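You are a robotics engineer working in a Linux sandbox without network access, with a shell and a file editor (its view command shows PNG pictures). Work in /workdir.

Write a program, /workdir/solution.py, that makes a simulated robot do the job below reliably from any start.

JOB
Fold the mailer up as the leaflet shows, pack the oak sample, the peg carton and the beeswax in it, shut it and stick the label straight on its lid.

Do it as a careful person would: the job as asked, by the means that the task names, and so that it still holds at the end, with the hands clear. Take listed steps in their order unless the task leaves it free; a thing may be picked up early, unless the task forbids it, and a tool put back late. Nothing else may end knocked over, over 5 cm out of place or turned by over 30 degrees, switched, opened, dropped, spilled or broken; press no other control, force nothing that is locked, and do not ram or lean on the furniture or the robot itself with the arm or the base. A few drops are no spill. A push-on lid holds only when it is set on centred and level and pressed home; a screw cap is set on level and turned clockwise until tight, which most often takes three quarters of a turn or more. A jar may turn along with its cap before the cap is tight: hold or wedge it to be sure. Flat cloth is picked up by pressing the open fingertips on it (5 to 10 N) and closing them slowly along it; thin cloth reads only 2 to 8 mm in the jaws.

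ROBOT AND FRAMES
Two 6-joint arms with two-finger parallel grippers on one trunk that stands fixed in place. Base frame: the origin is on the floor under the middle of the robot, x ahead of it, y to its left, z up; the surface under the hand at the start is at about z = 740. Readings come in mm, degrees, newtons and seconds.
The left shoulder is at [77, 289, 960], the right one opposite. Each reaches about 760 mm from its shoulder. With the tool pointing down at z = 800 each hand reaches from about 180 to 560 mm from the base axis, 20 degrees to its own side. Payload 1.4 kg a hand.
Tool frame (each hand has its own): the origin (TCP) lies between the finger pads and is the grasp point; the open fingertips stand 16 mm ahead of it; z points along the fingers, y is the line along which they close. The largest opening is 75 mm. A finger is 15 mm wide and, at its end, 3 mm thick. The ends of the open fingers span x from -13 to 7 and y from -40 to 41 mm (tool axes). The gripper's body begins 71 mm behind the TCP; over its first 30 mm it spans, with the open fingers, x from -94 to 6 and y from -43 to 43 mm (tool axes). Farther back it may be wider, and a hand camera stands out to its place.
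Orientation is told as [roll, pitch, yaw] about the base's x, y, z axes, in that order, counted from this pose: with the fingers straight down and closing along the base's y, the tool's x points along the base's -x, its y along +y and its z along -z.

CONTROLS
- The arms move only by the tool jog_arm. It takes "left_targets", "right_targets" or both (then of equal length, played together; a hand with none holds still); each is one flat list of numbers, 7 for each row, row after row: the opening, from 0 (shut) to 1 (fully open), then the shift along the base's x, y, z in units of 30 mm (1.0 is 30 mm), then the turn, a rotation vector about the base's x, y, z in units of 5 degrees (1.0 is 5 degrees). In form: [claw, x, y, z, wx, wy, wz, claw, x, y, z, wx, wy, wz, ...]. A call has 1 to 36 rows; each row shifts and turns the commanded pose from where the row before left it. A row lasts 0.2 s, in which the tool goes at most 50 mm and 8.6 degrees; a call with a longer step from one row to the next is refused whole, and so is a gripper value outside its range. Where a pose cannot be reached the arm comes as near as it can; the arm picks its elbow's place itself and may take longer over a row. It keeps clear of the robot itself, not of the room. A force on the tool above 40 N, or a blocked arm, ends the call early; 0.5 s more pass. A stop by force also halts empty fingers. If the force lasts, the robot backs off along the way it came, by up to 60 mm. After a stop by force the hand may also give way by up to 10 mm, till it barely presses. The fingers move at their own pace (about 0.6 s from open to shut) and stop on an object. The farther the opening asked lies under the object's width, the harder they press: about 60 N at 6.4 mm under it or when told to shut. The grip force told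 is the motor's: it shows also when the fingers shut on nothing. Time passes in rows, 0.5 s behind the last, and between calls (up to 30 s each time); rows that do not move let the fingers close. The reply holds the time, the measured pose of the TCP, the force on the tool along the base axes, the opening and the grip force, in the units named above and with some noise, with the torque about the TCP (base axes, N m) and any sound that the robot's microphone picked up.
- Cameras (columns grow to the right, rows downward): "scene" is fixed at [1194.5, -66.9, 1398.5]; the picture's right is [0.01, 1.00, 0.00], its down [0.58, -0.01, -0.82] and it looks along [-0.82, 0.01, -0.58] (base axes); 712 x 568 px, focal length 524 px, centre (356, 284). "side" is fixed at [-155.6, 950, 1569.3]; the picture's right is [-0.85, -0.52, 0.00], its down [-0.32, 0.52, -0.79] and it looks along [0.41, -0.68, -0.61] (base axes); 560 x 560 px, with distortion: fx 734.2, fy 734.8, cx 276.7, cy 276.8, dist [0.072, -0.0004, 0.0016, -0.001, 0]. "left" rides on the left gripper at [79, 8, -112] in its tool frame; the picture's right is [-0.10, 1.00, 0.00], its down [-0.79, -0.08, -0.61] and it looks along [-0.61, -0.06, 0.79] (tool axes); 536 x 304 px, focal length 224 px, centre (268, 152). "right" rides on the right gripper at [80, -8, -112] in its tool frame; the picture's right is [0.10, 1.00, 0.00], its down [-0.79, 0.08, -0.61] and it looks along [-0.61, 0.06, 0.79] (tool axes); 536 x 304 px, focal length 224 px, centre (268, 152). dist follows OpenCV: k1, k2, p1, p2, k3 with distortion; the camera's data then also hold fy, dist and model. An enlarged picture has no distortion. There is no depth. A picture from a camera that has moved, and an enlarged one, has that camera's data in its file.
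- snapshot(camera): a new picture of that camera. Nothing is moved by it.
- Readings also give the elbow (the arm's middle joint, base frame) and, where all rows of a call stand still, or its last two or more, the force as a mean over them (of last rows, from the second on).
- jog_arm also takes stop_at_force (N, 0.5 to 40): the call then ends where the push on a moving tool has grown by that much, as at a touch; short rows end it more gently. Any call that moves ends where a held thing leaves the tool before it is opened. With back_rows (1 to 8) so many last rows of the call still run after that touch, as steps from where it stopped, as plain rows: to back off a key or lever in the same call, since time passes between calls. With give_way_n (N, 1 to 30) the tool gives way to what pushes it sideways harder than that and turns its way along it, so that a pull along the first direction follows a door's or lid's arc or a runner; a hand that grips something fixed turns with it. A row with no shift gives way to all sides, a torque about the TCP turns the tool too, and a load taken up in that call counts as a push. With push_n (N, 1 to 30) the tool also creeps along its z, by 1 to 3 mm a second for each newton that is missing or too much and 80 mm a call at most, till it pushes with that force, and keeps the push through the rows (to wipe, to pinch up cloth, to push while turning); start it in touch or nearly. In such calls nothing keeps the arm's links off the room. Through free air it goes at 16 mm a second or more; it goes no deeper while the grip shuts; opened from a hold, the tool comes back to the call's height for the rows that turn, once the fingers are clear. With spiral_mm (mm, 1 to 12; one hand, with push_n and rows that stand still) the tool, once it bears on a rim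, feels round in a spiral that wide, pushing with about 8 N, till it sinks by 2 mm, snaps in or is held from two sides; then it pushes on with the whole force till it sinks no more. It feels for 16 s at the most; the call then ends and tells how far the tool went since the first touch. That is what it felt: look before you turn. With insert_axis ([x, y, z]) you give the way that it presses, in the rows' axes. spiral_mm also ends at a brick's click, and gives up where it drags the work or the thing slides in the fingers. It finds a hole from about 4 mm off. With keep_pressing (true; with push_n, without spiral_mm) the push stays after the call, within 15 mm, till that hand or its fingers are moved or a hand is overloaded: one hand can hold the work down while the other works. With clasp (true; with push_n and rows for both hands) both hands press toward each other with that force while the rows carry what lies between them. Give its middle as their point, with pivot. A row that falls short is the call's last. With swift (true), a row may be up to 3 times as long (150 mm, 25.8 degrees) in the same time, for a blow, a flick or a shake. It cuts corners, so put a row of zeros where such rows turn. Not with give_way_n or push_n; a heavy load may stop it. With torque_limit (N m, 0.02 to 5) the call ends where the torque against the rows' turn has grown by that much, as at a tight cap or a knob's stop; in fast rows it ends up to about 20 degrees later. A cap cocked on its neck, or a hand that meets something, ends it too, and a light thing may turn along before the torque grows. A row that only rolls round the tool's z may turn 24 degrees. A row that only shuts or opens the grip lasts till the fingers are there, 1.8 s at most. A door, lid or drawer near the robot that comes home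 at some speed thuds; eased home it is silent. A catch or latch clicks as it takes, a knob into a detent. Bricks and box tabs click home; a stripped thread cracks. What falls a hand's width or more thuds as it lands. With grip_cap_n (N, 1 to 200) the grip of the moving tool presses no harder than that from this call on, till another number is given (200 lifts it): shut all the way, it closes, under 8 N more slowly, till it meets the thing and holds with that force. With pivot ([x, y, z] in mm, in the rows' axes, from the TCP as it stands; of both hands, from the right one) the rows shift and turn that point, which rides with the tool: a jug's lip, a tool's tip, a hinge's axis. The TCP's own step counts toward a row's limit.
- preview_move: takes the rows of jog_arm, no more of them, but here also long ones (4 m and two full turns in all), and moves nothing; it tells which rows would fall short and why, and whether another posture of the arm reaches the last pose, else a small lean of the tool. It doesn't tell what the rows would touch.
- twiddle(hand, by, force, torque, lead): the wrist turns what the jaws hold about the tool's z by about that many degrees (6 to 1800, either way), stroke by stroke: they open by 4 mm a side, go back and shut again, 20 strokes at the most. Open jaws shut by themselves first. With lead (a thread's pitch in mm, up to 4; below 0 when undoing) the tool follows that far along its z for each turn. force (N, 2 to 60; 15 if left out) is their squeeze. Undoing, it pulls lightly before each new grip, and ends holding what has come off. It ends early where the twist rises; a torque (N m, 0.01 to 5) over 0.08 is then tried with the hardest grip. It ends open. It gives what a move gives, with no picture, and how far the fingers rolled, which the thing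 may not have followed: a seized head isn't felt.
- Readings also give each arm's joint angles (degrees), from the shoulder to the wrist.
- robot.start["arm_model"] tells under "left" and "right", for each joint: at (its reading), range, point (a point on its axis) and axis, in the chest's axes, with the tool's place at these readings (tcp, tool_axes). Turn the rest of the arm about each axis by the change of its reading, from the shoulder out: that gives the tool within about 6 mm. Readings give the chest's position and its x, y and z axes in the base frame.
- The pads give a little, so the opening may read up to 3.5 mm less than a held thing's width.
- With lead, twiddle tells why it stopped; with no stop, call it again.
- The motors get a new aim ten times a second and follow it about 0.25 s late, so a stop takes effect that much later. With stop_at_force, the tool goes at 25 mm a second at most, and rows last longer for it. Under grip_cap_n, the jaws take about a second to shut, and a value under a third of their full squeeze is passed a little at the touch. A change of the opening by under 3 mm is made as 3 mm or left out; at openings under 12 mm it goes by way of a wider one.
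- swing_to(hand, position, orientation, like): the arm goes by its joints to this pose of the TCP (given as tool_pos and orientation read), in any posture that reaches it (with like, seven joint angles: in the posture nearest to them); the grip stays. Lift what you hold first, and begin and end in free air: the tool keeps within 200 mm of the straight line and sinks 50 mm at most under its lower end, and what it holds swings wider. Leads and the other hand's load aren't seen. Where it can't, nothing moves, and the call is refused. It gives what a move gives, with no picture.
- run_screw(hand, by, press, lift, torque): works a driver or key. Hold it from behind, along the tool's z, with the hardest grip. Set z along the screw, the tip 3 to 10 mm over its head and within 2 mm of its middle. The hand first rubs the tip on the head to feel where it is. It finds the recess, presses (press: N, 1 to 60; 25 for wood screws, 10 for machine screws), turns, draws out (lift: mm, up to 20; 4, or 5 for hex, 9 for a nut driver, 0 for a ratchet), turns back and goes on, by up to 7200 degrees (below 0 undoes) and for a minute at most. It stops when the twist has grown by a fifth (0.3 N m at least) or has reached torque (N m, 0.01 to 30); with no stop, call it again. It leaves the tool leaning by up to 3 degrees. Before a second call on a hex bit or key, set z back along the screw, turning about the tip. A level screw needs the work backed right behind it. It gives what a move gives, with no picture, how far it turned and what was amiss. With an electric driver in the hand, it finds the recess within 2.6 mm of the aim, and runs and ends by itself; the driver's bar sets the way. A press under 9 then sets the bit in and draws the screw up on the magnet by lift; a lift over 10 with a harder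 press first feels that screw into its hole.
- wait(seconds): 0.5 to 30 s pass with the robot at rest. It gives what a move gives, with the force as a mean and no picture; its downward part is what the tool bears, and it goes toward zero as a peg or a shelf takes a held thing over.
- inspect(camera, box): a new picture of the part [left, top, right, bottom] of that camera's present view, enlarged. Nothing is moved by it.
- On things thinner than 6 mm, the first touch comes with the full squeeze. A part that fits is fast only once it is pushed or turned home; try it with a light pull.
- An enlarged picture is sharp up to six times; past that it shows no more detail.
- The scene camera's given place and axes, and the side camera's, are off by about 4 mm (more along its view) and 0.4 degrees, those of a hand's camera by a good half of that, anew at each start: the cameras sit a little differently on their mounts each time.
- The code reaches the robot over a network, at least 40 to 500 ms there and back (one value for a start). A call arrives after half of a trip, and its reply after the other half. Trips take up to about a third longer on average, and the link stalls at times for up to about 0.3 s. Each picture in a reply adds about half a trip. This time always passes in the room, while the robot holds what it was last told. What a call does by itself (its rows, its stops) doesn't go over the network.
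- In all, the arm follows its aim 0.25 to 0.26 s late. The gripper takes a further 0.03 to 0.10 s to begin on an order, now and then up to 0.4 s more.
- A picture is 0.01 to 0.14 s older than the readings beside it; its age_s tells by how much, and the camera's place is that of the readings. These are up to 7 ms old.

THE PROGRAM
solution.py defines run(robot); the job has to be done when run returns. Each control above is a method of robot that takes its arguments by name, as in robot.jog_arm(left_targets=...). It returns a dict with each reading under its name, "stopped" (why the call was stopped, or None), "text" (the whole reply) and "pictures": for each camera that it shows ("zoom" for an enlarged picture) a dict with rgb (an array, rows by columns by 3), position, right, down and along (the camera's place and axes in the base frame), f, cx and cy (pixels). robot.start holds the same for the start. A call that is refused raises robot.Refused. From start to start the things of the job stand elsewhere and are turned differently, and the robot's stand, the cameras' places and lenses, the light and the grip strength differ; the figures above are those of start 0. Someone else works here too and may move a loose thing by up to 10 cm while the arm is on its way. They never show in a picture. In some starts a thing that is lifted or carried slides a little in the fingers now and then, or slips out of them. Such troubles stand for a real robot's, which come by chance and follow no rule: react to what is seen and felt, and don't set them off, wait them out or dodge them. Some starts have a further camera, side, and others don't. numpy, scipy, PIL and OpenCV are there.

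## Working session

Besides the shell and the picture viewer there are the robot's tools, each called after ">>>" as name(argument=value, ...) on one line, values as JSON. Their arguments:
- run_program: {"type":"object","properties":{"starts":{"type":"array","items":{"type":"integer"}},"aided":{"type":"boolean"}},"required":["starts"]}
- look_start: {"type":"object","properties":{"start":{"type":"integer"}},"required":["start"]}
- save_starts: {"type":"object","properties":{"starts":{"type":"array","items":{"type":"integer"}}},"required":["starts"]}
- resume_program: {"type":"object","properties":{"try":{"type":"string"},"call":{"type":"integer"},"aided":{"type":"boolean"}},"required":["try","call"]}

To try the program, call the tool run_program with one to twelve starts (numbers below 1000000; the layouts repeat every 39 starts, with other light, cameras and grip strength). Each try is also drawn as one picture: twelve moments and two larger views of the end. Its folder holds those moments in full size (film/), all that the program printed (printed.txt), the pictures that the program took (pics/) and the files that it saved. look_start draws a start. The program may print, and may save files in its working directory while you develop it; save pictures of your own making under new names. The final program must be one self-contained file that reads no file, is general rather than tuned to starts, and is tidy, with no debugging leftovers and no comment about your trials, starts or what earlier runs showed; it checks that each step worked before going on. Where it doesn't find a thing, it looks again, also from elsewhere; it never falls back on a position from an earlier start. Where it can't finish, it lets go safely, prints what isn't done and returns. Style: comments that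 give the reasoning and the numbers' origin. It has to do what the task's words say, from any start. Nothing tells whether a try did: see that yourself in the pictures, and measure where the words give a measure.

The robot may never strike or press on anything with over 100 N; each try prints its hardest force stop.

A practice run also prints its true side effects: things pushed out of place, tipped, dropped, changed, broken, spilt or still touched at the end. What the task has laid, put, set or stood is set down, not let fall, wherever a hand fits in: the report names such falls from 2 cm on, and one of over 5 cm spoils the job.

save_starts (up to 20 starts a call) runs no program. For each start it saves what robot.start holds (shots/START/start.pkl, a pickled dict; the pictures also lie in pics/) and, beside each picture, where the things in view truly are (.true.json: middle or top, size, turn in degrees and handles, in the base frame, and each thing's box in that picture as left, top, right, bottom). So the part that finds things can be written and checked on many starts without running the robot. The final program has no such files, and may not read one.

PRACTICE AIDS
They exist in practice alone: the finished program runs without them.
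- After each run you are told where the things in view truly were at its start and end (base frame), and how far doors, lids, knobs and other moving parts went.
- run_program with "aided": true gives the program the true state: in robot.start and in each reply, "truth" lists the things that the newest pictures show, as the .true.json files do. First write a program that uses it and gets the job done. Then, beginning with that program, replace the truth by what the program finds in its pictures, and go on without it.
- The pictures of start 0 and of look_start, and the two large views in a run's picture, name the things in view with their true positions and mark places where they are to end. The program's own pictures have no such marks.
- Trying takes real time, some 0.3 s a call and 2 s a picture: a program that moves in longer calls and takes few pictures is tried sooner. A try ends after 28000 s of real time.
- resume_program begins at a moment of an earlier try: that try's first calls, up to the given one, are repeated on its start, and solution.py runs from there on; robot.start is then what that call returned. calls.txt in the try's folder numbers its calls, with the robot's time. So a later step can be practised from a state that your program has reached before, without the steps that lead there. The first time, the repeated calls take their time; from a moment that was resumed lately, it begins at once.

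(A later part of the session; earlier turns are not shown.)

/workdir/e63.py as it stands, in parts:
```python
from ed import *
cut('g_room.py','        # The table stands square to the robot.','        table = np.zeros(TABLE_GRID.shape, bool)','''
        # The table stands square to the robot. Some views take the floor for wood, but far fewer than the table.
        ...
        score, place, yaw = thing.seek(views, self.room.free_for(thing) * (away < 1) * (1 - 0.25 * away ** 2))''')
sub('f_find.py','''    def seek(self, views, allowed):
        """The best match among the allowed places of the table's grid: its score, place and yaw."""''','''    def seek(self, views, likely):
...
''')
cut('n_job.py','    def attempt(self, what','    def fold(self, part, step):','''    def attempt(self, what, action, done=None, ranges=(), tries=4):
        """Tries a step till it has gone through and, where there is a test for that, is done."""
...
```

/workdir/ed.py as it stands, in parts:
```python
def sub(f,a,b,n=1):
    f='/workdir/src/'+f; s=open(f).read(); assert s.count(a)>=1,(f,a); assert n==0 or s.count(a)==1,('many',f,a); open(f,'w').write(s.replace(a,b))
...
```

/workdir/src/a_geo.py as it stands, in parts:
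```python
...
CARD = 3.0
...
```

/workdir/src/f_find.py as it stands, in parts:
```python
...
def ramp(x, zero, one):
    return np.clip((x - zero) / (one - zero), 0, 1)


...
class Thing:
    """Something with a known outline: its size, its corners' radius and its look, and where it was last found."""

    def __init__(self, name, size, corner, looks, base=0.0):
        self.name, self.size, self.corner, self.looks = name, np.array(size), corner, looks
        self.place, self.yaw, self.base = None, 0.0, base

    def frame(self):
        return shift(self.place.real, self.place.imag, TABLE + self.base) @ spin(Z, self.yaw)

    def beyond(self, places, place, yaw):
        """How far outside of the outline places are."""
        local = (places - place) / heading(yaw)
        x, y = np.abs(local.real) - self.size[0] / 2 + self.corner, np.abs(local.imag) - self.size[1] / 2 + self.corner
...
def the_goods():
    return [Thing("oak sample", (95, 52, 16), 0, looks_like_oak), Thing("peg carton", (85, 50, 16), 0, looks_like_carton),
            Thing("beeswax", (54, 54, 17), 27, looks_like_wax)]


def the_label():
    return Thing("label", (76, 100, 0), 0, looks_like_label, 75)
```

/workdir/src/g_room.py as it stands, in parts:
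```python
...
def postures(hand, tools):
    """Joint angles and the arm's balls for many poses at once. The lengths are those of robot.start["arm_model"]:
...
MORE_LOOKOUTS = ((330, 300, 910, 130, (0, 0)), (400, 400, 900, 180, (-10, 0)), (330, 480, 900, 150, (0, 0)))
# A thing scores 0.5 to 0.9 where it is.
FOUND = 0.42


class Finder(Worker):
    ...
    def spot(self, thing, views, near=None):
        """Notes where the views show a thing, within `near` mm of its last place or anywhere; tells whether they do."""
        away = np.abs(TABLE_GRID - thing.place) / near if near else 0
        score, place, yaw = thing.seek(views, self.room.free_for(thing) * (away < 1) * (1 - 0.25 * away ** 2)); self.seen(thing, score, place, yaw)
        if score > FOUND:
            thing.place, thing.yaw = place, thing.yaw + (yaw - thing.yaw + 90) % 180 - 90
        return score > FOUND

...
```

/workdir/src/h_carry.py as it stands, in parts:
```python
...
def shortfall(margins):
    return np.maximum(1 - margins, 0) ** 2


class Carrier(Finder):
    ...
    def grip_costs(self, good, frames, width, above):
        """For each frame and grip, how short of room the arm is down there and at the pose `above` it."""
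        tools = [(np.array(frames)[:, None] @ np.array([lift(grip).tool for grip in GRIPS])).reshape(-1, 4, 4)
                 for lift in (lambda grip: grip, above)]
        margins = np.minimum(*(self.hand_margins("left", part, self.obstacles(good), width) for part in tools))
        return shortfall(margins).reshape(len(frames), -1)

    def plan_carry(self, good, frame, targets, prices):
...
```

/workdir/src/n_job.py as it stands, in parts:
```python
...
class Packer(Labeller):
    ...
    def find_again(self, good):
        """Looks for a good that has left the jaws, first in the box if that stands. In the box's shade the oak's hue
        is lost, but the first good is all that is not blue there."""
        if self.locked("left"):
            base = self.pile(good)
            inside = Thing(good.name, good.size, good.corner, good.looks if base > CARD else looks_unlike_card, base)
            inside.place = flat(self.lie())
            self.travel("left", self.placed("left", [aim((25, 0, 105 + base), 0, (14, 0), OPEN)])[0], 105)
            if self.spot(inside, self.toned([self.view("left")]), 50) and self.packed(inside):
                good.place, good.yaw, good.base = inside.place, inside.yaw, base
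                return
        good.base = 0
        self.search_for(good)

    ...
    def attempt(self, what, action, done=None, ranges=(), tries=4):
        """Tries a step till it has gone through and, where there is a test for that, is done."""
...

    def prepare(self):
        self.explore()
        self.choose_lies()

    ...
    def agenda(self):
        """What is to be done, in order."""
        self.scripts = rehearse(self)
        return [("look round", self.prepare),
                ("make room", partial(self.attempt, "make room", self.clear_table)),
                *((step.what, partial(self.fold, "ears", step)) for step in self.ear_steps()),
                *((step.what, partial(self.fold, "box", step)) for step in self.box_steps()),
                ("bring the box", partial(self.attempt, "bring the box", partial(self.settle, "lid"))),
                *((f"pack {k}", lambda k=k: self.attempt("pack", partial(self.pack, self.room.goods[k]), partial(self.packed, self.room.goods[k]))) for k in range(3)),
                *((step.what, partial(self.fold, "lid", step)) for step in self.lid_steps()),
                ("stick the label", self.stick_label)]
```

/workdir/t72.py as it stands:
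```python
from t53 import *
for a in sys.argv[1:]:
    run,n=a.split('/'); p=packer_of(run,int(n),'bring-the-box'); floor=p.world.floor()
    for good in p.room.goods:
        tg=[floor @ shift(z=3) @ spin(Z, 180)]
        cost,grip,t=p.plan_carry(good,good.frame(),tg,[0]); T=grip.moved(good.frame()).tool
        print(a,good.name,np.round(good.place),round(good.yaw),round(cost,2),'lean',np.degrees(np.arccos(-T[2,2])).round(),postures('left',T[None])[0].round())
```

```bash
cd /workdir; cat src/j_fold.py
```

```text
# ---------------------------------------------------------------- folding

TOWARD = {"back": 1, "front": -1}


# A point on the cut edge of each panel that has to come up off the table.
EDGES = {"back ear": (144, 88), "front ear": (144, -88), "outer": (235.3, 0)}


# `done` tells whether a step has worked; after a mishap, the creases may be anywhere in `ranges`.
Step = namedtuple("Step", "what action done ranges")


WALLS = {"back": (60, 95), "front": (40, 95), "lid": (-60, 0)}


def roll_ranges(hand):
    """A side flap is still straight, or it has been rolled and has sprung back more or less."""
    states = [(angle, 0, 0) for angle in range(0, 61, 5)] + [(angle,) * 3 for angle in range(30, 91, 5)]
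    return {(f"{hand} outer", f"{hand} top", f"{hand} inner"): np.array(states)}


class Folder(Pusher):
    def past(self, crease, least):
        return self.angle(crease) > least

    def locked(self, hand):
        """Whether tabs have clicked since this side was curled."""
        return self.clicks > self.curled.get(hand, np.inf)

    def pad(self, hand, crease, angle, overlap, along=0.0, across=0.0):
        """The outer finger's pad on the cut edge of an ear or side flap; from 35 degrees on it slips down behind it."""
        frame = self.panel(hand, "right " + crease, {"right " + crease: angle})
        lean = np.interp(angle, (10, 60), (18 if crease == "outer" else 8, 27))
        overlap = np.interp(angle, (35, 70), (overlap, 10))
        return hooked(frame, EDGES[crease], -X, -90, (lean, 0), (0, -16, 16.3), overlap, along, across, 32)

    def take_edge(self, hand, ear):
        """Brings the pad to bear on the edge, as low as the table lets it. Returns how far it reaches under the edge."""
        rest = self.angle(f"{hand} {ear}")
        overlap = np.clip(apply(self.panel(hand, "right " + ear), (*EDGES[ear], 0))[2], 0, 10)
        on = self.pad(hand, ear, rest, overlap)
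        clear, down = on.moved(shift(overlap / 2 - 0.5)).but(40), -3 * Z * (overlap < 10)
        self.move(hand, clear.moved(shift(z=5)), speed=80, within=1)
        self.press(hand, clear.but(force=down), speed=30, rest=1)
        self.press(hand, on.but(force=down / 3 - 3.5 * X), speed=30, rest=1); self.show("edge", hand)
        return rest, overlap

    def fold_ear(self, hand, ear):
        """Folds an ear flat on its wall, from where it springs back upright. The pad's friction lifts a flat edge only
        till it pops over, at some 20 degrees; but the crease then keeps it a few mm up, and the pad gets a better hold."""
        name = f"{hand} {ear}"
        self.hold(OTHER[hand], *(((70, 37), 0, (30, -2)) if ear == "back ear" else ((76, -39), 0, (33, 2))))
        over = self.pad(hand, ear, 0, 0).but(40).moved(shift(4, 0, 25))
        self.move(hand, over.moved(shift(z=85)))
        for tries in range(8):
            self.move(hand, over)
            self.survey({name: (0, 100)}, 1, [hand])
            rest, overlap = self.take_edge(hand, ear)
            top = 174 if overlap > 2.8 else 26 + 3 * tries
            path = [self.pad(hand, ear, a, overlap, np.interp(a, (30, 75), (3.5, 0)), 1.2) for a in steps(rest, top, 10)[1:]]
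            self.press(hand, *path[:2], speed=50)
            self.press(hand, *path[2:], *[self.pad(hand, ear, top, 10, 0, 4)] * (top > 90), speed=70, rest=1); self.show("top", hand)
            if top < 90:
                self.move(hand, path[-1].but(40, NOTHING).moved(shift(14, 0, 5)))
                self.world.expect(name, rest + 3, 4)
                continue
            back = [self.pad(hand, ear, a, 10) for a in steps(top, 82, 25)]
            self.press(hand, *back, back[-1].moved(shift(15)), speed=170)
            self.move(hand, over.moved(shift(25, 0, 60)))
            self.world.expect(name, 93, 4)
            self.survey({name: (0, 100)}, 1, [hand])
            if self.angle(name) > 80:
                self.park(hand)
                return self.let_go(OTHER[hand])
        raise Hindered(f"the {name} did not come up")

    def crease_flap(self, hand):
        """A side flap is too stiff for the pad's friction. The other hand lifts the blank by the ear next to it, so
        that the pad gets well under the flap's edge, and sets it down again."""
        other, ear = OTHER[hand], self.angle(f"{hand} front ear")

        def holding(angle, height=0.0, force=0.0):
            jaws = aim(apply(hinge("left front ear", angle), (-133, -100, CARD / 2)), -90, (angle - 90, 0), 0, -force * Z, (0, 0, 10))
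            # The blank tips about its far corner, the line from the wing to the tuck flap, 377 mm from the ear.
            return jaws.moved(spin(unit((-71, 84, 0)), np.degrees(height / 377), (141, 214, 0)))

        self.stand_by(hand)
        self.pinch(other, holding(104).moved(shift(0.8 * (ear - 104))), 200)
        self.press(other, holding(112), holding(112, 40, -1), speed=80, rest=1); self.show("lifted", other)
        on = self.pad(hand, "outer", 17, 13).moved(shift(5))
        self.move(hand, on.but(44).moved(shift(6, 0, 50)), on.but(44).moved(shift(6)), within=2)
        self.press(hand, on.but(force=-3 * X), speed=40, rest=1); self.show("edge", hand)
        self.play({other: self.placed(other, [holding(112), holding(112, 0, 8)]),
                   hand: self.placed(hand, [self.pad(hand, "outer", 22, 13, 3, 1.2)])}, 50, 1); self.show("down", hand, other)
        self.press(hand, *[self.pad(hand, "outer", a, 13, np.interp(a, (30, 75), (3, 0)), 1.2) for a in steps(22, 60, 10)[1:]], speed=70, rest=1)
        self.show("top", hand, other)
        back = [self.pad(hand, "outer", a, 13) for a in steps(60, 20)]
        self.press(hand, *back, back[-1].but(44).moved(shift(8)), speed=120)
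        self.stand_by(hand)
        self.press(other, holding(102, 0, 4), speed=100)
        self.unpinch(other)
        self.park(hand)
        self.world.expect(f"{hand} outer", 24, 4)
        self.survey({f"{hand} outer": (0, 40), f"{hand} front ear": (80, 105)}, 8)

    def pinching(self, wall, angle, lean, width=0.0, press=0.0, turn=0.0):
        """The jaws round the corner of an ear; they push toward the wall's crease (`press`) and round it (`turn`)."""
        s = TOWARD[wall]
        point = apply(hinge(wall, angle), (88.5, s * 106, 44.5))
        radius = unit((point - (0, s * 59, CARD / 2)) * (0, 1, 1))
        return aim(point, -90, (0, lean), width, turn * np.cross(s * X, radius) - press * radius, (0, 0, 10))

    def raise_front(self, hand):
        """Sets the front wall upright by its ear. The lid leaves no room to turn the hand with it, so the ear turns
        between jaws that barely press."""
        rest = self.angle("front")

        def pinching(angle):
            turn = np.interp(angle, (rest - 10, 10 + 1.8 * rest), (0, 5.5))
            return self.pinching("front", angle, np.interp(angle, (rest, 91), (-24, -12)), 0, 0, turn)

        self.pinch(hand, pinching(rest), 4)
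        self.press(hand, *[pinching(a) for a in steps(rest, 95, 10)], speed=60); self.show("front", hand)
        self.press(hand, pinching(95).moved(shift(z=-6)).but(force=-12 * Z), rest=1); self.show("up", hand)
        self.world.expect("front", 90, 3)

    def stroke(self, hand, wall, last, lean):
        """Turns a wall on to `last` degrees by a firm grip on its ear, taken with the given lean, and keeps hold of it.
        The hand turns with the wall and presses down beside the crease, so that the blank needs no other hold."""
        first, s = self.angle(wall), TOWARD[wall]

        def turned(angle, force, torque=300.0):
            tool = self.pinching(wall, first, lean).moved(hinge(wall, angle - first)).tool
            return Aim(tool, 0, -force * Z, apply(inverse(tool), (88.5, s * (59 - torque / force), 0)))

        self.pinch(hand, self.pinching(wall, first, lean), 200)
        if self.arms[OTHER[hand]].aim.width == 0:
            self.press(hand, turned(first, 4, 150), speed=60)
            self.unpinch(OTHER[hand])
        self.press(hand, *[turned(a, np.interp(a, (30, 90), (4, 10))) for a in steps(first, last, 8)[1:]], speed=50, rest=1)
        self.show(f"{wall} {last}", hand)
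        self.world.expect(wall, last - 1, 2)
        self.survey({wall: (last - 15, last + 5)}, 8)

    def crease_front(self):
        if self.angle("front") < 20:
            self.stroke("right", "front", 33, -5)
        self.stroke("left", "front", 70, -16)
        self.stroke("right", "front", 94, -20)
        self.unpinch("right")
        self.world.expect("front", 45, 4)
        self.survey({"front": (20, 70)}, 6)

    def bend_lid_back(self, hand):
        def pushing(angle, force):
            frame = self.panel(hand, "lid", {"lid": angle})
            return touch(apply(frame, (68, 215, CARD)), -frame[:3, 2], -34, (16, -26), 0, -force * frame[:3, 2])

        near = pushing(0, 0).moved(shift(y=-20))
        self.move(hand, near.moved(shift(60, -30, 20)), near)
        self.press(hand, *[pushing(a, 2) for a in steps(0, -66)], speed=80, rest=1); self.show("bent", hand, OTHER[hand])
        self.press(hand, *[pushing(a, 0) for a in steps(-66, -15)], near, near.moved(shift(60, -30, 0)), speed=170)
        self.park(hand)
        self.world.expect("lid", -32, 4)
        self.survey({"lid": (-50, 5), "back": (50, 70)}, 6)

    def astride(self, tilt, force=0.0, height=66.7, swing=0.0):
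        """The open fingers on the top edges of both ears, or with a tilt on the back one alone. They bear only 5 mm
        within the floor's edge and push inward a little, lest the blank tip; an ear yields to 3.7 N."""
        level = aim((86.5, 0, height), 0, (20, 0), 68, at=(-0.7, 0, 16.3))
        tilted = level.moved(spin(Z, swing, (86.5, 36.5, 0)) @ spin(-X, tilt, (0, 36.5, height)))
        return Aim(tilted.tool, 68, -force * (Z + X / (12 if tilt else 7)), (-0.7, -36.5 if tilt else -3, 16.3))

    def close_walls(self, hand):
        """The other hand takes over the back wall, and then the front wall too, so that this one is free for the roll."""
        other, down = OTHER[hand], self.astride(9)
        self.move(other, down.moved(shift(20, -10, 50)), down.moved(shift(z=8)), within=1.5)
        self.press(other, down, self.astride(9, 16), speed=40, rest=1); self.show("landed", other)
        self.unpinch(hand); self.show("alone", other)
        self.survey(WALLS, 4)
        # The fingertip may slip off either side of the ear's edge.
        for swing in (0, -3, 3):
            self.require(self.angle("back") > 80, "the back wall has slipped")
            self.press(other, self.astride(9, 16, swing=swing), speed=30)
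            self.raise_front(hand)
            both = self.astride(0, 22, swing=swing)
            self.press(other, both, speed=30, rest=1); self.show("both", other)
            self.unpinch(hand); self.show("alone", other)
            if self.square_walls(other, both):
                return
        raise Hindered("the front wall did not stay up")

    def square_walls(self, hand, hold):
        """The roll only goes in between walls at 85 to 90.5 degrees: lower, their ears rise into its way, and against
        their stops they lean in by 2. So the fingers draw them to the stops by friction, and then give 7.5 mm back."""
        # Under 60 mm, a finger that slides on its ear gets on the cut corner.
        self.press(hand, hold.but(63), rest=1); self.show("closed", hand)
        hold = hold.but(70.5)
        for _ in range(4):
            self.press(hand, hold, rest=1); self.show("spread", hand)
            self.survey(WALLS, 4)
            back, front = min(self.angle("back"), 90), self.angle("front")
            if min(back, front) < 78 or 86 < front < 90.1 and back > 86:
                break
            # A degree of a wall is 1.15 mm at its top, and takes about 0.4 N along the ears.
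            excess = 1.15 * (177 - back - front)
            hold = hold.but(hold.width - excess * (excess > 3), hold.force - 0.4 * np.clip(front - back, -4, 4) * Y)
        return min(back, front) > 83

    def rolled(self, hand, outer, top, inner):
        return self.panel(hand, "right inner", {"right outer": outer, "right top": top, "right inner": inner})

    def curl(self, hand):
        """Takes a side flap up and over the ears with the back of the inner finger, which ends inside the box."""
        def pushing(outer, top, inner, force):
            frame = self.rolled(hand, outer, top, inner)
            lean = blend(outer + top + inner - 90, (0, 66, 90, 180), (24, 20, 20, 0), (-6, -18, -18, -8))
            point = apply(frame, (np.interp(inner, (0, 90), (221, 211)), -19, 0))
            width = OPEN if top < 90 else (np.interp(inner, (60, 90), (101, 96)) - point[0]) / cos(lean[0])
            return touch(point, frame[:3, 2], -90, lean, width, force * frame[:3, 2], 1)

        def lifting(outer, force):
            width = np.interp(outer, (45, 90), (10, OPEN))
            return hooked(self.rolled(hand, outer, 0, 0), (235.3, -12), -X, -90, (24, -6), (0, width / 2 + 4.5, 16.3), 14,
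                          force * np.interp(outer, (40, 75), (1.5, 0)), force, width)

        rest, bent = self.angle(f"{hand} outer"), self.angle(f"{hand} top") + self.angle(f"{hand} inner") - 90
        if bent < -50:
            near = lifting(rest, 0).moved(shift(8))
            self.move(hand, near.moved(shift(10, 0, 40)), near, within=2)
            self.press(hand, *[lifting(a, np.interp(a, (rest, 85), (0.5, 1.3))) for a in steps(rest, 90)], speed=70); self.show("upright", hand)
            self.check_hold(OTHER[hand])
            self.press(hand, *[pushing(90, a, 0, 2.5) for a in steps(15, 90)], speed=70); self.show("level", hand)
        else:
            # A roll that has sprung open would land on the ears, unless the outer finger first sets its wall upright.
            astride = pushing(90, 90, 0, 0).moved(shift(-4, 0, 6))
            path = [astride.but(force=-3 * X).moved(hinge("right outer", a - 90)) for a in steps(rest - 8, 90, 8)]
            near = path[0].but(force=NOTHING)
            self.move(hand, near.drawn_back(50).moved(shift(z=40)), near.drawn_back(50), near, within=2)
            self.press(hand, *path, speed=50); self.show("upright again", hand)
        self.press(hand, *[pushing(90, 90, a, 3) for a in steps(0, 45, 10)[1:]], speed=50); self.show("45", hand)
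        self.press(hand, *[pushing(90, 90, a, np.interp(a, (45, 80), (3, 0))) for a in steps(45, 72, 10)[1:]], speed=50); self.show("72", hand)

    def squeeze_side(self, hand):
        """Shuts the jaws on the outer and inner wall, and then draws the inner one down till its tabs are in their slots.
        Returns how far that may have moved the mailer."""
        def jaws(lean, height=31, down=3):
            return aim((88.5, -19, height), -90, (lean, -8), 0, -down * Z)

        # The tabs scrape on the floor. Rolling the squeezing hand outward draws the inner wall up by the 2 mm they need.
        slid = 3
        for lean, grip in ((0, 18), (13, 25), (13, 200), (0, 200), (13, 200), (0, 200)):
            self.press(hand, jaws(lean), rest=5, grip_cap_n=grip); self.show(f"pinched {lean}", hand)
            slid = max(slid, 2 * abs(self.lag(hand)[0]))
            if self.arms[hand].width < 11 or slid > 20:
                break
        if 6 < self.arms[hand].width < 11:
            # The jaws make no small changes, so the light, sliding grip is reached by way of the hardest.
            self.press(hand, jaws(0), rest=2, grip_cap_n=200)
            self.press(hand, jaws(0), rest=3, grip_cap_n=8)
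            self.press(hand, jaws(-5, 26, 18), speed=25, rest=2); self.show("drawn down", hand)
            if not self.locked(hand):
                self.rock(OTHER[hand])
        self.press(hand, jaws(0, 22, 0), speed=100, rest=1)
        self.press(hand, jaws(0, 22, 0).but(32), rest=3, grip_cap_n=200); self.show("opened", hand)
        self.move(hand, aim((89.7, -19, 35), -90, (0, -8), 32), aim((89.7, -34, 114), -90, (0, -8), 32))
        return slid

    def rock(self, hand):
        """The hand that holds the walls sways them, which frees a roll that has caught on the corner of one."""
        hold = self.own(hand)
        self.press(hand, *[hold.but(force=hold.force + push * Y) for push in (-2.5, -2.5, 2.5, 2.5, 0)], speed=15, rest=1); self.show("rocked", hand, OTHER[hand])

    def roll_side(self, hand):
        """Each of the two tabs clicks as it takes. Till then only friction holds the roll, and it may spring open."""
        (creases,) = roll_ranges(hand)
        for _ in range(4):
            if self.angle(creases[0]) < 80:
                self.curled[hand] = self.clicks
                self.curl(hand)
            else:
                self.move(hand, *[aim((89.7, -19, z), -90, (0, -8), 32) for z in (110, 31)], within=2)
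            slid = self.squeeze_side(hand)
            for crease in creases:
                self.world.expect(crease, 90, 0.5)
            self.survey(() if self.locked(hand) else roll_ranges(hand), slid, [hand])
            if self.angle(creases[0]) > 80:
                down = aim((87, 0, 72), -90, (0, -8), 0)
                self.move(hand, down.moved(shift(z=25)), down.moved(shift(z=7)), within=1.5)
                self.press(hand, down.but(force=-13 * Z), speed=30, rest=2); self.show("home", hand)
                if not self.locked(hand):
                    self.rock(OTHER[hand])
                self.press(hand, down, speed=100)
                if self.locked(hand):
                    for crease in creases:
                        self.world.expect(crease, 90, 0.5)
                    return self.park(hand)
                self.move(hand, down.moved(shift(10, -20, 50)).but(OPEN))
                self.survey(roll_ranges(hand), 8, [hand])
            self.check_hold(OTHER[hand])
        raise Hindered(f"the {hand} tabs did not click home")

    def hold_side(self, hand, on, force):
        """Presses on the top of a side, which is only 10 mm wide. After a slip the next try is 2 mm farther from that edge."""
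        on = on.moved(shift(self.offsets[hand]))
        self.move(hand, on.moved(shift(10, 0, 42)), on.moved(shift(z=8)), within=1.5)
        self.press(hand, on, on.but(force=force), speed=50, rest=1); self.show("steady", hand)
        u, _, z = self.lag(hand)
        self.offsets[hand] -= 2 * np.sign(u) * (z < -15)
        self.check_hold(hand)

    def check_hold(self, hand):
        self.require(self.lag(hand)[2] > -15, "the fingertips have slipped off the wall")

    def raise_walls(self):
        """Raises the back and front walls, and locks them with the right side's roll."""
        if self.past("back", 75) and self.past("front", 75):
            # An unlocked roll keeps them nearly upright by its friction.
            self.hold_side("left", self.astride(0), (-3, 0, -22))
        else:
            if self.angle("back") < 20:
                self.stroke("right", "back", 32, -6)
            self.stroke("left", "back", 63, -6)
            if self.angle("lid") > -22:
                self.bend_lid_back("right")
            self.stroke("right", "back", 94, -6)
            self.close_walls("right")
        self.roll_side("right")
        self.let_go("left")
        self.survey()

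    def roll_left(self):
        # The wall's top is right over the floor's edge; only a push toward the middle keeps the box from tipping.
        self.hold_side("right", self.astride(0, height=73), (-6, 0, -22))
        self.roll_side("left")
        self.let_go("right")
        self.survey()

    def drag(self, goal):
        """Takes the mailer to a lie by a rolled side wall, or else by an upright ear."""
        change, choices = lying(goal) @ inverse(self.world.floor()), []
        for hand in HANDS:
            if self.angle(f"{hand} inner") > 80:
                handles = [(aim((89.7, -19, 45), -90, (0, -8)), 12)]
            else:
                handles = [(self.pinching(wall, self.angle(wall), -5 - 0.3 * self.angle(wall)), CARD)
                           for wall in TOWARD if self.angle(f"{hand} {wall} ear") > 80]
            for handle, thickness in handles:
                tool = self.placed(hand, [handle])[0].tool
                margin = self.hand_margins(hand, np.array([tool, change @ tool]), self.room.feeder(), 34).min()
                choices.append((min(margin, 1) + thickness / 50 + min(margin, 3) / 100, hand, handle, thickness))
        _, hand, handle, thickness = max(choices, key=lambda choice: choice[0])
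        self.stand_by(OTHER[hand])
        self.pinch(hand, handle, 200 if thickness == CARD else 25, thickness)
        self.insist(hand, [self.arms[hand].aim.moved(change).but(force=-1 * Z)], speed=60); self.show("dragged", hand)
        self.world.reset(self.world.at["mailer"], goal, (3, 3, 1.5))
        self.unpinch(hand)
        self.park(*HANDS)
        self.survey((), 20)

    def bend(self, what, action, crease, least, ranges):
        """A step that is done when a crease rests past `least` degrees."""
        return Step(what, action, partial(self.past, crease, least), ranges)

    def ear_steps(self):
        return [self.bend(f"fold the {hand} {ear}", partial(self.fold_ear, hand, ear), f"{hand} {ear}", 80, {f"{hand} {ear}": (0, 100)})
                for hand in ("right", "left") for ear in ("back ear", "front ear")]

    def box_steps(self):
        return [*(self.bend(f"crease the {hand} flap", partial(self.crease_flap, hand), f"{hand} outer", 14, {f"{hand} outer": (0, 40)})
                  for hand in ("right", "left")),
                self.bend("crease the front wall", self.crease_front, "front", 38, {"front": (0, 70)}),
                Step("raise the walls and roll the right side", self.raise_walls, partial(self.locked, "right"),
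                     {"back": (0, 95), "front": (20, 95), "lid": (-50, 5), **roll_ranges("right")}),
                Step("roll the left side", self.roll_left, partial(self.locked, "left"), roll_ranges("left"))]
```

```bash
cd /workdir; cat src/k_shut.py src/i_push.py src/m_plan.py
```

```text
# ---------------------------------------------------------------- shutting

WING_CREASE, LID_CREASE, TUCK_CREASE = 81.7, 128.0, 243.0
BESIDE = aim((215, 0, 200), 0, (40, -14), OPEN)


def in_plane(frame, point, slant, width, at=(0, 0, 10)):
    """The jaws round a panel, coming from its right side and by `slant` degrees from its far end."""
    return aim(NOTHING, 0, (90 - slant, 0), width, at=at).moved(frame @ shift(*point) @ spin(X, -90))


class Shutter(Folder):
    def steady(self, hand):
        """Presses the box on the table by the front end of a side wall, leaning out of the lid's way."""
        if self.holds(hand):
            return
        if self.holds(OTHER[hand]):
            self.let_go(OTHER[hand])
        self.park(*HANDS)
        self.survey()
        self.hold_side(hand, aim((93, -18, 73), -127, (23, -25)), (-5, 0, -20))

    def look_at_lid(self, hand, ranges):
        self.move(hand, BESIDE)
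        self.survey(ranges, 3, (hand, "scene"))

    def raise_lid(self, hand, last=18):
        def pulling(angle, force):
            frame = self.panel(hand, "tuck", {"lid": angle})
            return aim(apply(frame, (10, 305, 0)), -105, (14, -39), 0, force * frame[:3, 2], (7, 0, -2))

        self.steady(OTHER[hand])
        rest = self.angle("lid")
        near = pulling(rest, 0).moved(shift(y=10, z=6))
        self.move(hand, near.moved(shift(120)), near)
        self.press(hand, *[pulling(a, 1.2) for a in steps(rest, last, 10)], speed=70, rest=1); self.show("raised", hand)
        self.press(hand, *[pulling(a, 0) for a in steps(last, -12)], pulling(-12, 0).moved(shift(120)), speed=120)
        self.world.expect("lid", 2, 5)
        self.look_at_lid(hand, {"lid": (-35, 30)})

    def fold_wing(self, hand):
        name = hand + " wing"

        def pinching(angle, lid, width=0):
            frame = self.panel(hand, "right wing", {"lid": lid, "right wing": angle})
            return in_plane(frame, (WING_CREASE + 42, LID_CREASE + 68, CARD / 2), 42, width)

        self.steady(OTHER[hand])
        lid = self.angle("lid")
        around = pinching(self.angle(name), lid, 40)
        self.move(hand, around.drawn_back(60), around, within=2)
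        self.press(hand, around.but(0), rest=5, grip_cap_n=200); self.show("pinched", hand)
        self.require(0.8 < self.arms[hand].width < 6, "the card is not in the jaws")
        low = min(lid, 0)
        self.press(hand, *[pinching(a, low) for a in steps(0, 105, 10)], speed=80, rest=1); self.show("twisted", hand)
        self.press(hand, *[pinching(a, low) for a in steps(105, 53, 10)], speed=120)
        self.press(hand, pinching(53, low, 36), rest=2)
        self.move(hand, pinching(53, low, 36).drawn_back(55), pinching(15, low, 36).drawn_back(75))
        self.world.expect(name, 53, 5)
        self.look_at_lid(hand, {"lid": (-35, 30), name: (0, 80)})

        def squeezing(angle, force):
            # The front fingertip goes round the crease at 42 mm; the rear finger backs the lid.
            front, rear = CARD / 2 + 42 * sin(angle) - CARD / 2 * cos(angle), np.interp(angle, (90, 130), (-6, 0))
            frame = self.panel(hand, "lid", {"lid": np.interp(angle, (60, 90), (lid, min(lid, 0)))})
            jaws = in_plane(frame, (WING_CREASE + 42 * cos(angle) + 5, LID_CREASE + 68, CARD / 2 + (front + rear) / 2), 30,
                            front - rear + 3 * (angle < 175) - 4 * (angle >= 175), (0, 0, 16))
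            return jaws.but(force=(-force * sin(angle), 0, -force / 2))

        lid, rest = self.angle("lid"), self.angle(name)
        near = squeezing(max(rest, 50), 0).moved(shift(12))
        self.move(hand, near.drawn_back(60), near, within=2)
        self.press(hand, *[squeezing(a, np.interp(a, (50, 110), (0.5, 3))) for a in steps(max(rest, 50), 120, 10)], speed=50); self.show("120", hand)
        self.press(hand, *[squeezing(a, 3) for a in steps(120, 170, 10)[1:]], speed=40); self.show("170", hand)
        self.press(hand, squeezing(180, 0).but(0), rest=4); self.show("flat", hand)
        self.press(hand, *[squeezing(a, 0) for a in steps(160, 75, 15)], speed=70); self.show("let", hand)
        self.move(hand, squeezing(75, 0).drawn_back(60))
        self.world.expect(name, 93, 5)
        self.look_at_lid(hand, {"lid": (-35, 30), name: (30, 110)})

    def crease_tuck(self, hand):
        def pinching(lid, tuck, width=0):
            frame = self.panel(hand, "tuck", {"lid": lid, "tuck": tuck})
            return in_plane(frame, (38, TUCK_CREASE + 44, CARD / 2), 68, width)

        self.steady(OTHER[hand])
        # Up there the wrist must lean toward the robot by 15 degrees; the closing jaws bend the flap by what is lacking.
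        lacking = max(15 - self.angle("lid"), 0)
        lid, first = self.angle("lid") - 0.38 * lacking, 1.38 * lacking
        around = pinching(lid, first, 44)
        self.move(hand, around.drawn_back(40).moved(shift(70)), around.drawn_back(40), around, within=2)
        self.press(hand, around.but(0), rest=5, grip_cap_n=200); self.show("pinched", hand)
        self.require(0.8 < self.arms[hand].width < 6, "the card is not in the jaws")
        self.press(hand, *[pinching(np.interp(a, (first, 116), (lid, -44)), a) for a in steps(first, 116, 8)], speed=70, rest=1); self.show("creased", hand)
        self.press(hand, *[pinching(np.interp(a, (58, 116), (-15, -44)), a) for a in steps(116, 58, 10)], speed=100); self.show("back", hand)
        self.require(self.arms[hand].width > 0.8, "the flap has slipped from the jaws")
        self.press(hand, pinching(-15, 58, 36), rest=2)
        self.move(hand, pinching(-15, 58, 36).drawn_back(45), pinching(-15, 58, 36).drawn_back(45).moved(shift(90)))
        self.world.expect("lid", -8, 5)
        self.world.expect("tuck", 55, 2)
        self.look_at_lid(hand, {"lid": (-40, 20)})

    def shut(self, hand):
        self.steady(OTHER[hand])
        lid, rest = self.angle("lid"), self.angle("tuck")

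        def force(lid, tuck):
            """What the front fingertip must put on the flap to turn both creases (some 150 and 190 N mm)."""
            across = np.clip(3.5 * (tuck - rest), 0, 190) / 38
            along = (150 - across * (115 * cos(tuck) + 38)) / (115 * sin(tuck))
            return self.panel(hand, "tuck", {"lid": lid, "tuck": tuck})[:3, :3] @ (0, along, across)

        def pushing(lid, tuck, lean, width):
            frame = self.panel(hand, "tuck", {"lid": lid, "tuck": tuck})
            return against("tuck", frame, (20, TUCK_CREASE + 38), 0, (22, -lean), width, 1).but(force=force(lid, tuck))

        def astride(lid, tuck):
            """The fingertips on both sides of the ridge: their distance sets the flap's angle."""
            frames = [self.panel(hand, name, {"lid": lid, "tuck": tuck}) for name in ("tuck", "lid")]
            front, rear = apply(frames[0], (25, TUCK_CREASE + 38, 1)), apply(frames[1], (25, TUCK_CREASE - 30, -2))
            span = rear - front
            return aim((front + rear) / 2, 0, (22, -np.degrees(np.arctan2(span[2], span[1]))), np.linalg.norm(span),
                       force(lid, tuck), (7, 0, 16.3))

        def pressing(lid, lean, force, width=OPEN):
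            frame = self.panel(hand, "lid", {"lid": lid})
            return aim(apply(frame, (25, TUCK_CREASE - 30, 1)), 0, (22, -lean), width, force * frame[:3, 2], (7, -width / 2, 16.3))

        near = pushing(lid, rest - 14, 22, OPEN).but(force=NOTHING)
        self.move(hand, near.moved(shift(100, 0, 45)), near.moved(shift(z=35)), near, within=2)
        knots, lids = (min(rest + 5, 79), 80, 97), np.maximum(lid, (-90, 20, 42))
        path = [pushing(np.interp(a, knots, lids), a, *blend(a, knots, (22, 18, 12), (75, 75, 50))) for a in steps(knots[0], 97, 3)]
        lacking = self.insist(hand, self.placed(hand, path)); self.show("lid 42", hand)
        # The flap's end clears the front wall if it is folded by 108 degrees when the lid is at 57.
        for path in ([astride(max(np.interp(a, (100, 118), (43, 47)), lid), a) for a in steps(100, 118, 4)],
                     [astride(a, 118) for a in steps(max(47, lid), 56, 4)], [astride(a, 117) for a in steps(56, 66, 4)]):
            lacking = self.insist(hand, self.placed(hand, path), lacking); self.show("folded", hand)
        self.press(hand, pressing(66, 45, 3, 40), pressing(67, 25, 3, 60), pressing(68, 6, 3), speed=60, rest=1); self.show("opened", hand)
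        self.press(hand, *[pressing(a, 6, np.interp(a, (66, 90), (3, 7))) for a in steps(70, 91, 6)], speed=40, rest=1); self.show("down", hand)
        self.press(hand, pressing(91, 6, 14), speed=40, rest=1); self.show("home", hand)
        self.press(hand, pressing(90, 6, 0), pressing(90, 6, 0).moved(shift(z=30)), speed=60, rest=1); self.show("off", hand)
        self.world.expect("lid", 88, 2)
        self.world.expect("tuck", 90, 2)
        self.look_at_lid(hand, {"lid": (40, 92)})
        self.let_go(OTHER[hand])

    def lid_steps(self):
        lid = {"lid": (-45, 40)}
        return [self.bend("raise the lid", partial(self.raise_lid, "right"), "lid", -14, lid),
                *(self.bend(f"fold the {hand} wing", partial(self.fold_wing, hand), f"{hand} wing", 80, {**lid, f"{hand} wing": (0, 110)})
                  for hand in ("right", "left")),
                self.bend("crease the tuck flap", partial(self.crease_tuck, "left"), "tuck", 35, {**lid, ("tuck",): np.array([[0], [15], [55]])}),
                self.bend("shut the lid", partial(self.shut, "left"), "lid", 85, {"lid": (-30, 92), "tuck": (30, 125)})]


# ---------------------------------------------------------------- bringing the mailer to where it can be worked on
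# A lie is the mailer's x, y and yaw. In the plans for pushes, places and turns are complex numbers.

# Where the blank's friction acts and its radius of gyration, from the area of its panels.
FRICTION_MIDDLE, FRICTION_RADIUS = 50j, 165.0
LIE_SCALE = np.array([1, 1, np.radians(FRICTION_RADIUS)])
# Edges of the right half that a fingertip can push on, with their inward normals.
PUSH_SITES = [(236, -1), (207 + 54j, -1j), (207 - 54j, 1j), (45 - 127.5j, 1j), (144 - 86j, -1),
              (144 + 86j, -1), (141 + 197j, -1), (131 + 117.5j, -0.47 - 0.88j), (77 + 268j, -1), (40 + 305j, -1j)]
PUSHES = np.array([(site, normal, normal * heading(slant), travel)
                   for site, normal in PUSH_SITES + [(-np.conj(site), -np.conj(normal)) for site, normal in PUSH_SITES]
                   for slant in (-18, 0, 18) for travel in (10, 18, 28, 40, 54, 70, 88, 108)])
RUN_UP = 19.0


def lying(lie):
    return shift(lie[0], lie[1], TABLE) @ spin(Z, lie[2])


def pushed(site, force, travel):
    """The blank's shift and turn, in its own frame, while a fingertip that sticks at `site` travels so far."""
    rate = (np.conj(site - FRICTION_MIDDLE) * force).imag / FRICTION_RADIUS ** 2 + 1e-9
    turn = np.exp(1j * rate * travel / np.abs(force + 1j * rate * (site - FRICTION_MIDDLE)))
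    return (force - 1j * rate * FRICTION_MIDDLE) * (turn - 1) / (1j * rate), turn


def apart(place, turn, lie):
    """About how far the blank's points are from where they would be in a lie."""
    return np.hypot(np.abs(place - flat(lie) + (turn - heading(lie[2])) * FRICTION_MIDDLE),
                    FRICTION_RADIUS * np.angle(turn / heading(lie[2])))


class Pusher(Carrier):
    def lie(self):
        return self.world.x[self.world.at["mailer"]]

    def short_of(self, goal):
        change = goal - self.lie()
        return np.r_[change[:2], (change[2] + 180) % 360 - 180]

    def reach(self, hand, places):
        """By how many mm an upright hand's places on the table are within its reach and clear of the crossbar."""
        distance = np.abs(places - flat(self.arms[hand].chain.points[0]))
        return np.min([505 - distance, distance - 215, places.real - 232, SIDE[hand] * places.imag + 90], 0)

    def next_push(self, goal):
        """How near to the goal the best series of pushes in a beam search gets, and its first push. A push counts
        as 8 mm, which is about what its outcome is off."""
        site, normal, force, travel = PUSHES.T
        for_blank, for_hand = self.room.plan(8, 12), self.room.plan(32, 65)
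        outline = flat(EDGE_POINT[EDGE_CUT][::7])
        place, turn = flat(self.lie()[None]), heading(self.lie()[2:])
        # What is too near already may stay so, but get no nearer.
        least = min(for_blank(place + turn * outline).min() - 1, 0)
        first, best = None, (np.inf, np.inf, None)
        for depth in range(7):
            p, r = place[:, None], turn[:, None]
            lies = [(p + r * step, r * spun) for step, spun in (pushed(site, force, travel.real * k) for k in (0.5, 1))]
            tips = np.array([p + r * (site - RUN_UP * normal)] + [p2 + r2 * (site - 7 * normal) for p2, r2 in lies])
            fine = (np.max([self.reach(hand, tips).min(0) for hand in HANDS], 0) > 0) & (for_hand(tips).min(0) > 0)
            parent, action = np.nonzero(fine & (np.abs(lies[1][0].real - 360) < 105))
            fine = np.min([for_blank(p2[parent, action, None] + r2[parent, action, None] * outline).min(1)
                           for p2, r2 in lies], 0) >= least
            parent, action = parent[fine], action[fine]
            if len(parent) == 0:
                break
            place, turn = (part[parent, action] for part in lies[1])
            left = apart(place, turn, goal)
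            # Of series that end alike, the one whose first push gains most is the least hurt by a surprise.
            first = np.c_[action, left] if first is None else first[parent]
            cost = np.maximum(left, 8) + 0.12 * first[:, 1] + 8 * depth
            order = np.argsort(cost)
            if cost[order[0]] < best[0]:
                best = cost[order[0]], left[order[0]], PUSHES[int(first[order[0], 0])]
            if left[order[0]] < 8:
                break
            cells = np.round(np.c_[place.real, place.imag, np.angle(turn) * FRICTION_RADIUS][order] / 14)
            kept = order[np.sort(np.unique(cells, axis=0, return_index=True)[1])[:120]]
            place, turn, first = place[kept], turn[kept], first[kept]
        return best[1:]

    def stroke_along(self, tips, z, lean, down, lie):
        """Draws the shut fingertips along places at the height z, pressing `down`, and looks whether the lie is reached."""
        hand = max(HANDS, key=lambda hand: self.reach(hand, tips).min())
        # The camera points outward, as far as the wrist turns.
        camera = SIDE[hand] * max(90, SIDE[hand] * bearing(tips.mean() - flat(self.arms[hand].chain.points[0])) + 80)
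        ways = np.gradient(tips) / np.abs(np.gradient(tips))
        path = [touch(solid(tip, z), -Z, camera, solid(lean, 0), 0, solid(2.5 * way, -down)) for tip, way in zip(tips, ways)]
        start, end = path[0].but(force=NOTHING), path[-1].but(force=NOTHING).moved(shift(*solid(-6 * ways[-1], 4)))
        self.stand_by(OTHER[hand])
        self.travel(hand, start.moved(shift(z=5)), 95, within=2.5)
        self.push(50, 1, **{hand: [start.but(force=-(down + 1) * Z)]})
        self.push(60, 1, **{hand: path[1:]})
        self.go(**{hand: [end, end.moved(shift(z=110))]}); self.say(f'stroke {hand} {z} {tips[0]:.0f} -> {lie}')
        self.world.reset(self.world.at["mailer"], lie, (3, 3, 1))
        self.survey((), 12 + abs(tips[-1] - tips[0]) / 3, (hand, "scene"))

    def push_blank(self, goal):
        left, push = self.next_push(goal)
        if left > 25 and self.lie()[0] > 375:
            return self.draw_nearer()
        self.require(push is not None, "no edge of the blank can be pushed")
        (site, normal, force, travel), place, turn = push, flat(self.lie()), heading(self.lie()[2])
        step, spun = pushed(site, force, np.linspace(0, travel.real, 5))
        # The 4 degrees of lean keep the fingertip from riding up on the card.
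        self.stroke_along(place + turn * np.r_[site - RUN_UP * normal, step + spun * (site - 7 * normal)], TABLE, 4 * turn * normal, 2,
                          solid(place + turn * step[-1], bearing(turn * spun[-1])))

    def draw_nearer(self):
        """For a blank whose far edges are out of reach: fingertips pressed on it take it along, if only by jerks."""
        spots = flat(self.lie()) + heading(self.lie()[2]) * np.array([128, -128, 70, -70, 93j, -93j])
        tips = max((spot - np.linspace(0, 90, 4) for spot in spots), key=lambda tips: max(self.reach(hand, tips).min() for hand in HANDS))
        self.stroke_along(tips, TABLE + CARD, -6, 5, self.lie() - (70, 0, 0))


# ---------------------------------------------------------------- choosing where to fold

class Rehearsal(Shutter):
    """Goes through the moves without the robot, with the mailer at the origin, and notes where hands and card get to."""

    def __init__(self, rig):
        self.world = World(rig.robot.start)
        self.arms = {hand: Arm(self.world, hand, rig.robot.start) for hand in HANDS}
        for hand, arm in self.arms.items():
            arm.aim = self.placed(hand, [PARKED])[0]
        self.moments, self.card, self.aside = [], [], set()
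        self.clicks, self.curled, self.offsets = 0, {}, dict.fromkeys(HANDS, 0)

    def play(self, paths, *_, **options):
        self.aside -= set(paths)
        for k in range(max(map(len, paths.values()))):
            ends = {hand: paths[hand][min(k, len(paths[hand]) - 1)] if hand in paths else arm.aim for hand, arm in self.arms.items()}
            count = int(max(np.abs(between(self.arms[hand].aim.tool, ends[hand].tool) / (30, 30, 30, 15, 15, 15)).max() for hand in paths)) + 1
            self.moments += [{hand: arm.aim.toward(ends[hand], (i + 1) / count) for hand, arm in self.arms.items() if hand not in self.aside}
                             for i in range(count)]
            for hand in paths:
                self.arms[hand].aim = ends[hand]
        self.card.append(card_points(self.world.frames()))
        self.clicks += 2

    def go(self, speed=None, within=None, **paths):
        self.play(paths)

    def insist(self, hand, path, *_, **options):
        self.play({hand: path})

    def route(self, hand, goal, height):
        return [raised_to(self.arms[hand].aim.but(force=NOTHING), TABLE + height), goal]

    def stand_by(self, *hands):
        self.park(*hands)
        self.aside |= set(hands)

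    def lag(self, hand):
        return NOTHING

    def survey(self, *_, **options):
        return 1

    def require(self, holds, complaint):
        pass

    def show(self, *_):
        pass


class Script:
    """What a rehearsal needs, wherever the mailer lies."""

    def __init__(self, rehearsal):
        def distinct(hands, moments):
            moments = [moment for moment in moments if all(hand in moment for hand in hands)]
            tools = np.array([[moment[hand].tool for hand in hands] for moment in moments])
            keep = thinned((tools[..., :3, :] * (60, 60, 60, 1)).reshape(len(tools), -1), 15)
            return [(tools[keep, k], np.array([moments[i][hand].width for i in keep])) for k, hand in enumerate(hands)]

        def underside(points):
            points = points[np.argsort(points[:, 2])]
            return points[thinned(points[:, :2], 10)]

        def swept(moments):
            return underside(np.vstack([hand_points(*distinct([hand], moments)[0])[0].reshape(-1, 3) for hand in HANDS]))

        self.poses = {hand: distinct([hand], rehearsal.moments)[0] for hand in HANDS}
        pairs = distinct(HANDS, rehearsal.moments)
        lie = shift(390) @ spin(Z, -90)
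        nearest = np.argsort(arms_apart(*[(lie @ tools, widths) for tools, widths in pairs]))[:40]
        self.pairs = [(tools[nearest], widths[nearest]) for tools, widths in pairs]
        self.hands = swept(rehearsal.moments)
        # The robot checks the commanded pose, which lies some 1.5 mm farther for each newton.
        self.commanded = swept([{hand: one.moved(shift(*1.5 * one.force)).but(OPEN) for hand, one in moment.items()}
                                for moment in rehearsal.moments])
        self.card = underside(np.vstack(rehearsal.card))

    def margins(self, world, room, x, y, yaw):
        lie = shift(x, y) @ spin(Z, yaw)
        hands, card = apply(lie, self.hands), apply(lie, self.card)
        tips = hands[hands[:, 2] < TABLE + 5]
        return np.r_[room.clearance(hands, room.feeder()).min() / 14, room.clearance(card, room.feeder()).min() / 12,
                     off_body(apply(lie, self.commanded)).min() / 16, -room.off_table(flat(tips)).max(initial=-99) / 12,
                     arms_apart(*[(lie @ tools, widths) for tools, widths in self.pairs]).min() / 25,
                     np.concatenate([arm_margins(world, room, hand, lie @ self.poses[hand][0]).min(1) for hand in HANDS])]


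def rehearse(rig):
    rehearsal, scripts = Rehearsal(rig), {}
    for part, moves in (("ears", rehearsal.ear_steps()), ("box", rehearsal.box_steps()), ("lid", rehearsal.lid_steps())):
        rehearsal.moments, rehearsal.card = [], []
        for step in moves:
            step.action()
        scripts[part] = Script(rehearsal)
    return scripts
```

```bash
cd /workdir; cat > e.py <<'EOF'
from ed import *
sub('f_find.py','''    """Something with a known outline: its size, its corners' radius and its look, and where it was last found."""

    def __init__(self, name, size, corner, looks, base=0.0):
        self.name, self.size, self.corner, self.looks = name, np.array(size), corner, looks
''','''    """Something with a known outline: its size, its corners' radius, its look, the least score that counts as a find
    (halfway between what the thing and what the rest of the table score), and where it was last found."""

    def __init__(self, name, size, corner, looks, least, base=0.0):
        self.name, self.size, self.corner, self.looks, self.least = name, np.array(size), corner, looks, least
''')
sub('f_find.py','''    return [Thing("oak sample", (95, 52, 16), 0, looks_like_oak), Thing("peg carton", (85, 50, 16), 0, looks_like_carton),
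            Thing("beeswax", (54, 54, 17), 27, looks_like_wax)]''','''    return [Thing("oak sample", (95, 52, 16), 0, looks_like_oak, 0.35),
            Thing("peg carton", (85, 50, 16), 0, looks_like_carton, 0.48),
            Thing("beeswax", (54, 54, 17), 27, looks_like_wax, 0.35)]''')
sub('f_find.py','looks_like_label, 75)','looks_like_label, 0.47, 75)')
sub('g_room.py','''# A thing scores 0.5 to 0.9 where it is.
FOUND = 0.42
''','')
sub('g_room.py','score > FOUND','score > thing.least',0)
sub('n_job.py','''            inside = Thing(good.name, good.size, good.corner, good.looks if base > CARD else looks_unlike_card, base)''',
'''            looks = good.looks if base > CARD else looks_unlike_card
            inside = Thing(good.name, good.size, good.corner, looks, 0.42, base)''')
sub('h_carry.py','''        return shortfall(margins).reshape(len(frames), -1)
''','''        # A nearly straight elbow (at 14 degrees) lets the hand stray by 20 mm; more lean spares it.
        straight = ramp(postures("left", tools[0])[0][:, 2], 55, 30)
        return (shortfall(margins) + 0.25 * straight).reshape(len(frames), -1)
''')
sub('n_job.py','''                *((f"pack {k}", lambda k=k: self.attempt("pack", partial(self.pack, self.room.goods[k]), partial(self.packed, self.room.goods[k]))) for k in range(3)),
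''','''                *((f"pack the {good.name}", partial(self.pack_surely, k)) for k, good in enumerate(the_goods())),
''')
sub('n_job.py','''    def prepare(self):
''','''    def pack_surely(self, index):
        good = self.room.goods[index]
        self.attempt(f"pack the {good.name}", partial(self.pack, good), partial(self.packed, good))

    def prepare(self):
''')
EOF
python3 e.py; export OMP_NUM_THREADS=1; python3 t72.py 069/95 2>&1 | tail -3; ./mk.sh && V=9 python3 fake.py 9 | cut -c1-160 | grep -E "TROUBLE|END|Err|FAIL"; cat S.sh
```

```text
069/95 oak sample (656+311j) -9 0.19 lean 26.0 [[ -2.  68.  49.  37.  85. -10.]]
069/95 peg carton (610+410j) 5 0.03 lean 26.0 [[-12.  62.  63.  30.  87.  -7.]]
069/95 beeswax (413+382j) 1 0.03 lean 10.0 [[-11.  36. 110.  35.  80. -91.]]
END 527 910.9999999999998 cpu 26 wall 26 MB 333 < 
#!/bin/bash
# S.sh RUN: troubles and the end of each start
for d in /workdir/runs/$1_*; do echo -n "== $(basename $d | sed 's/.*start//'): "; grep "^==" $d/log.txt | tail -1 | sed 's/== //' | tr '\n' ' '; grep "^END" $d/log.txt
awk '{n=($1=="look"||$1=="seen")?$2:$1; if (n ~ /^[0-9]+$/) c=n+0; if ($0 ~ /TROUBLE|NOT DONE|FAILED|Error/ || ($0 ~ /^ +[0-9]+ \[/ && $0 !~ /heard: click/ && $0 !~ /^ +[0-9]+ \[\(.stops so far/)) print "   ", c, $0}' $d/log.txt | sed -E 's/ +/ /g' | cut -c1-${2:-150} | head -${3:-7}; done
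```

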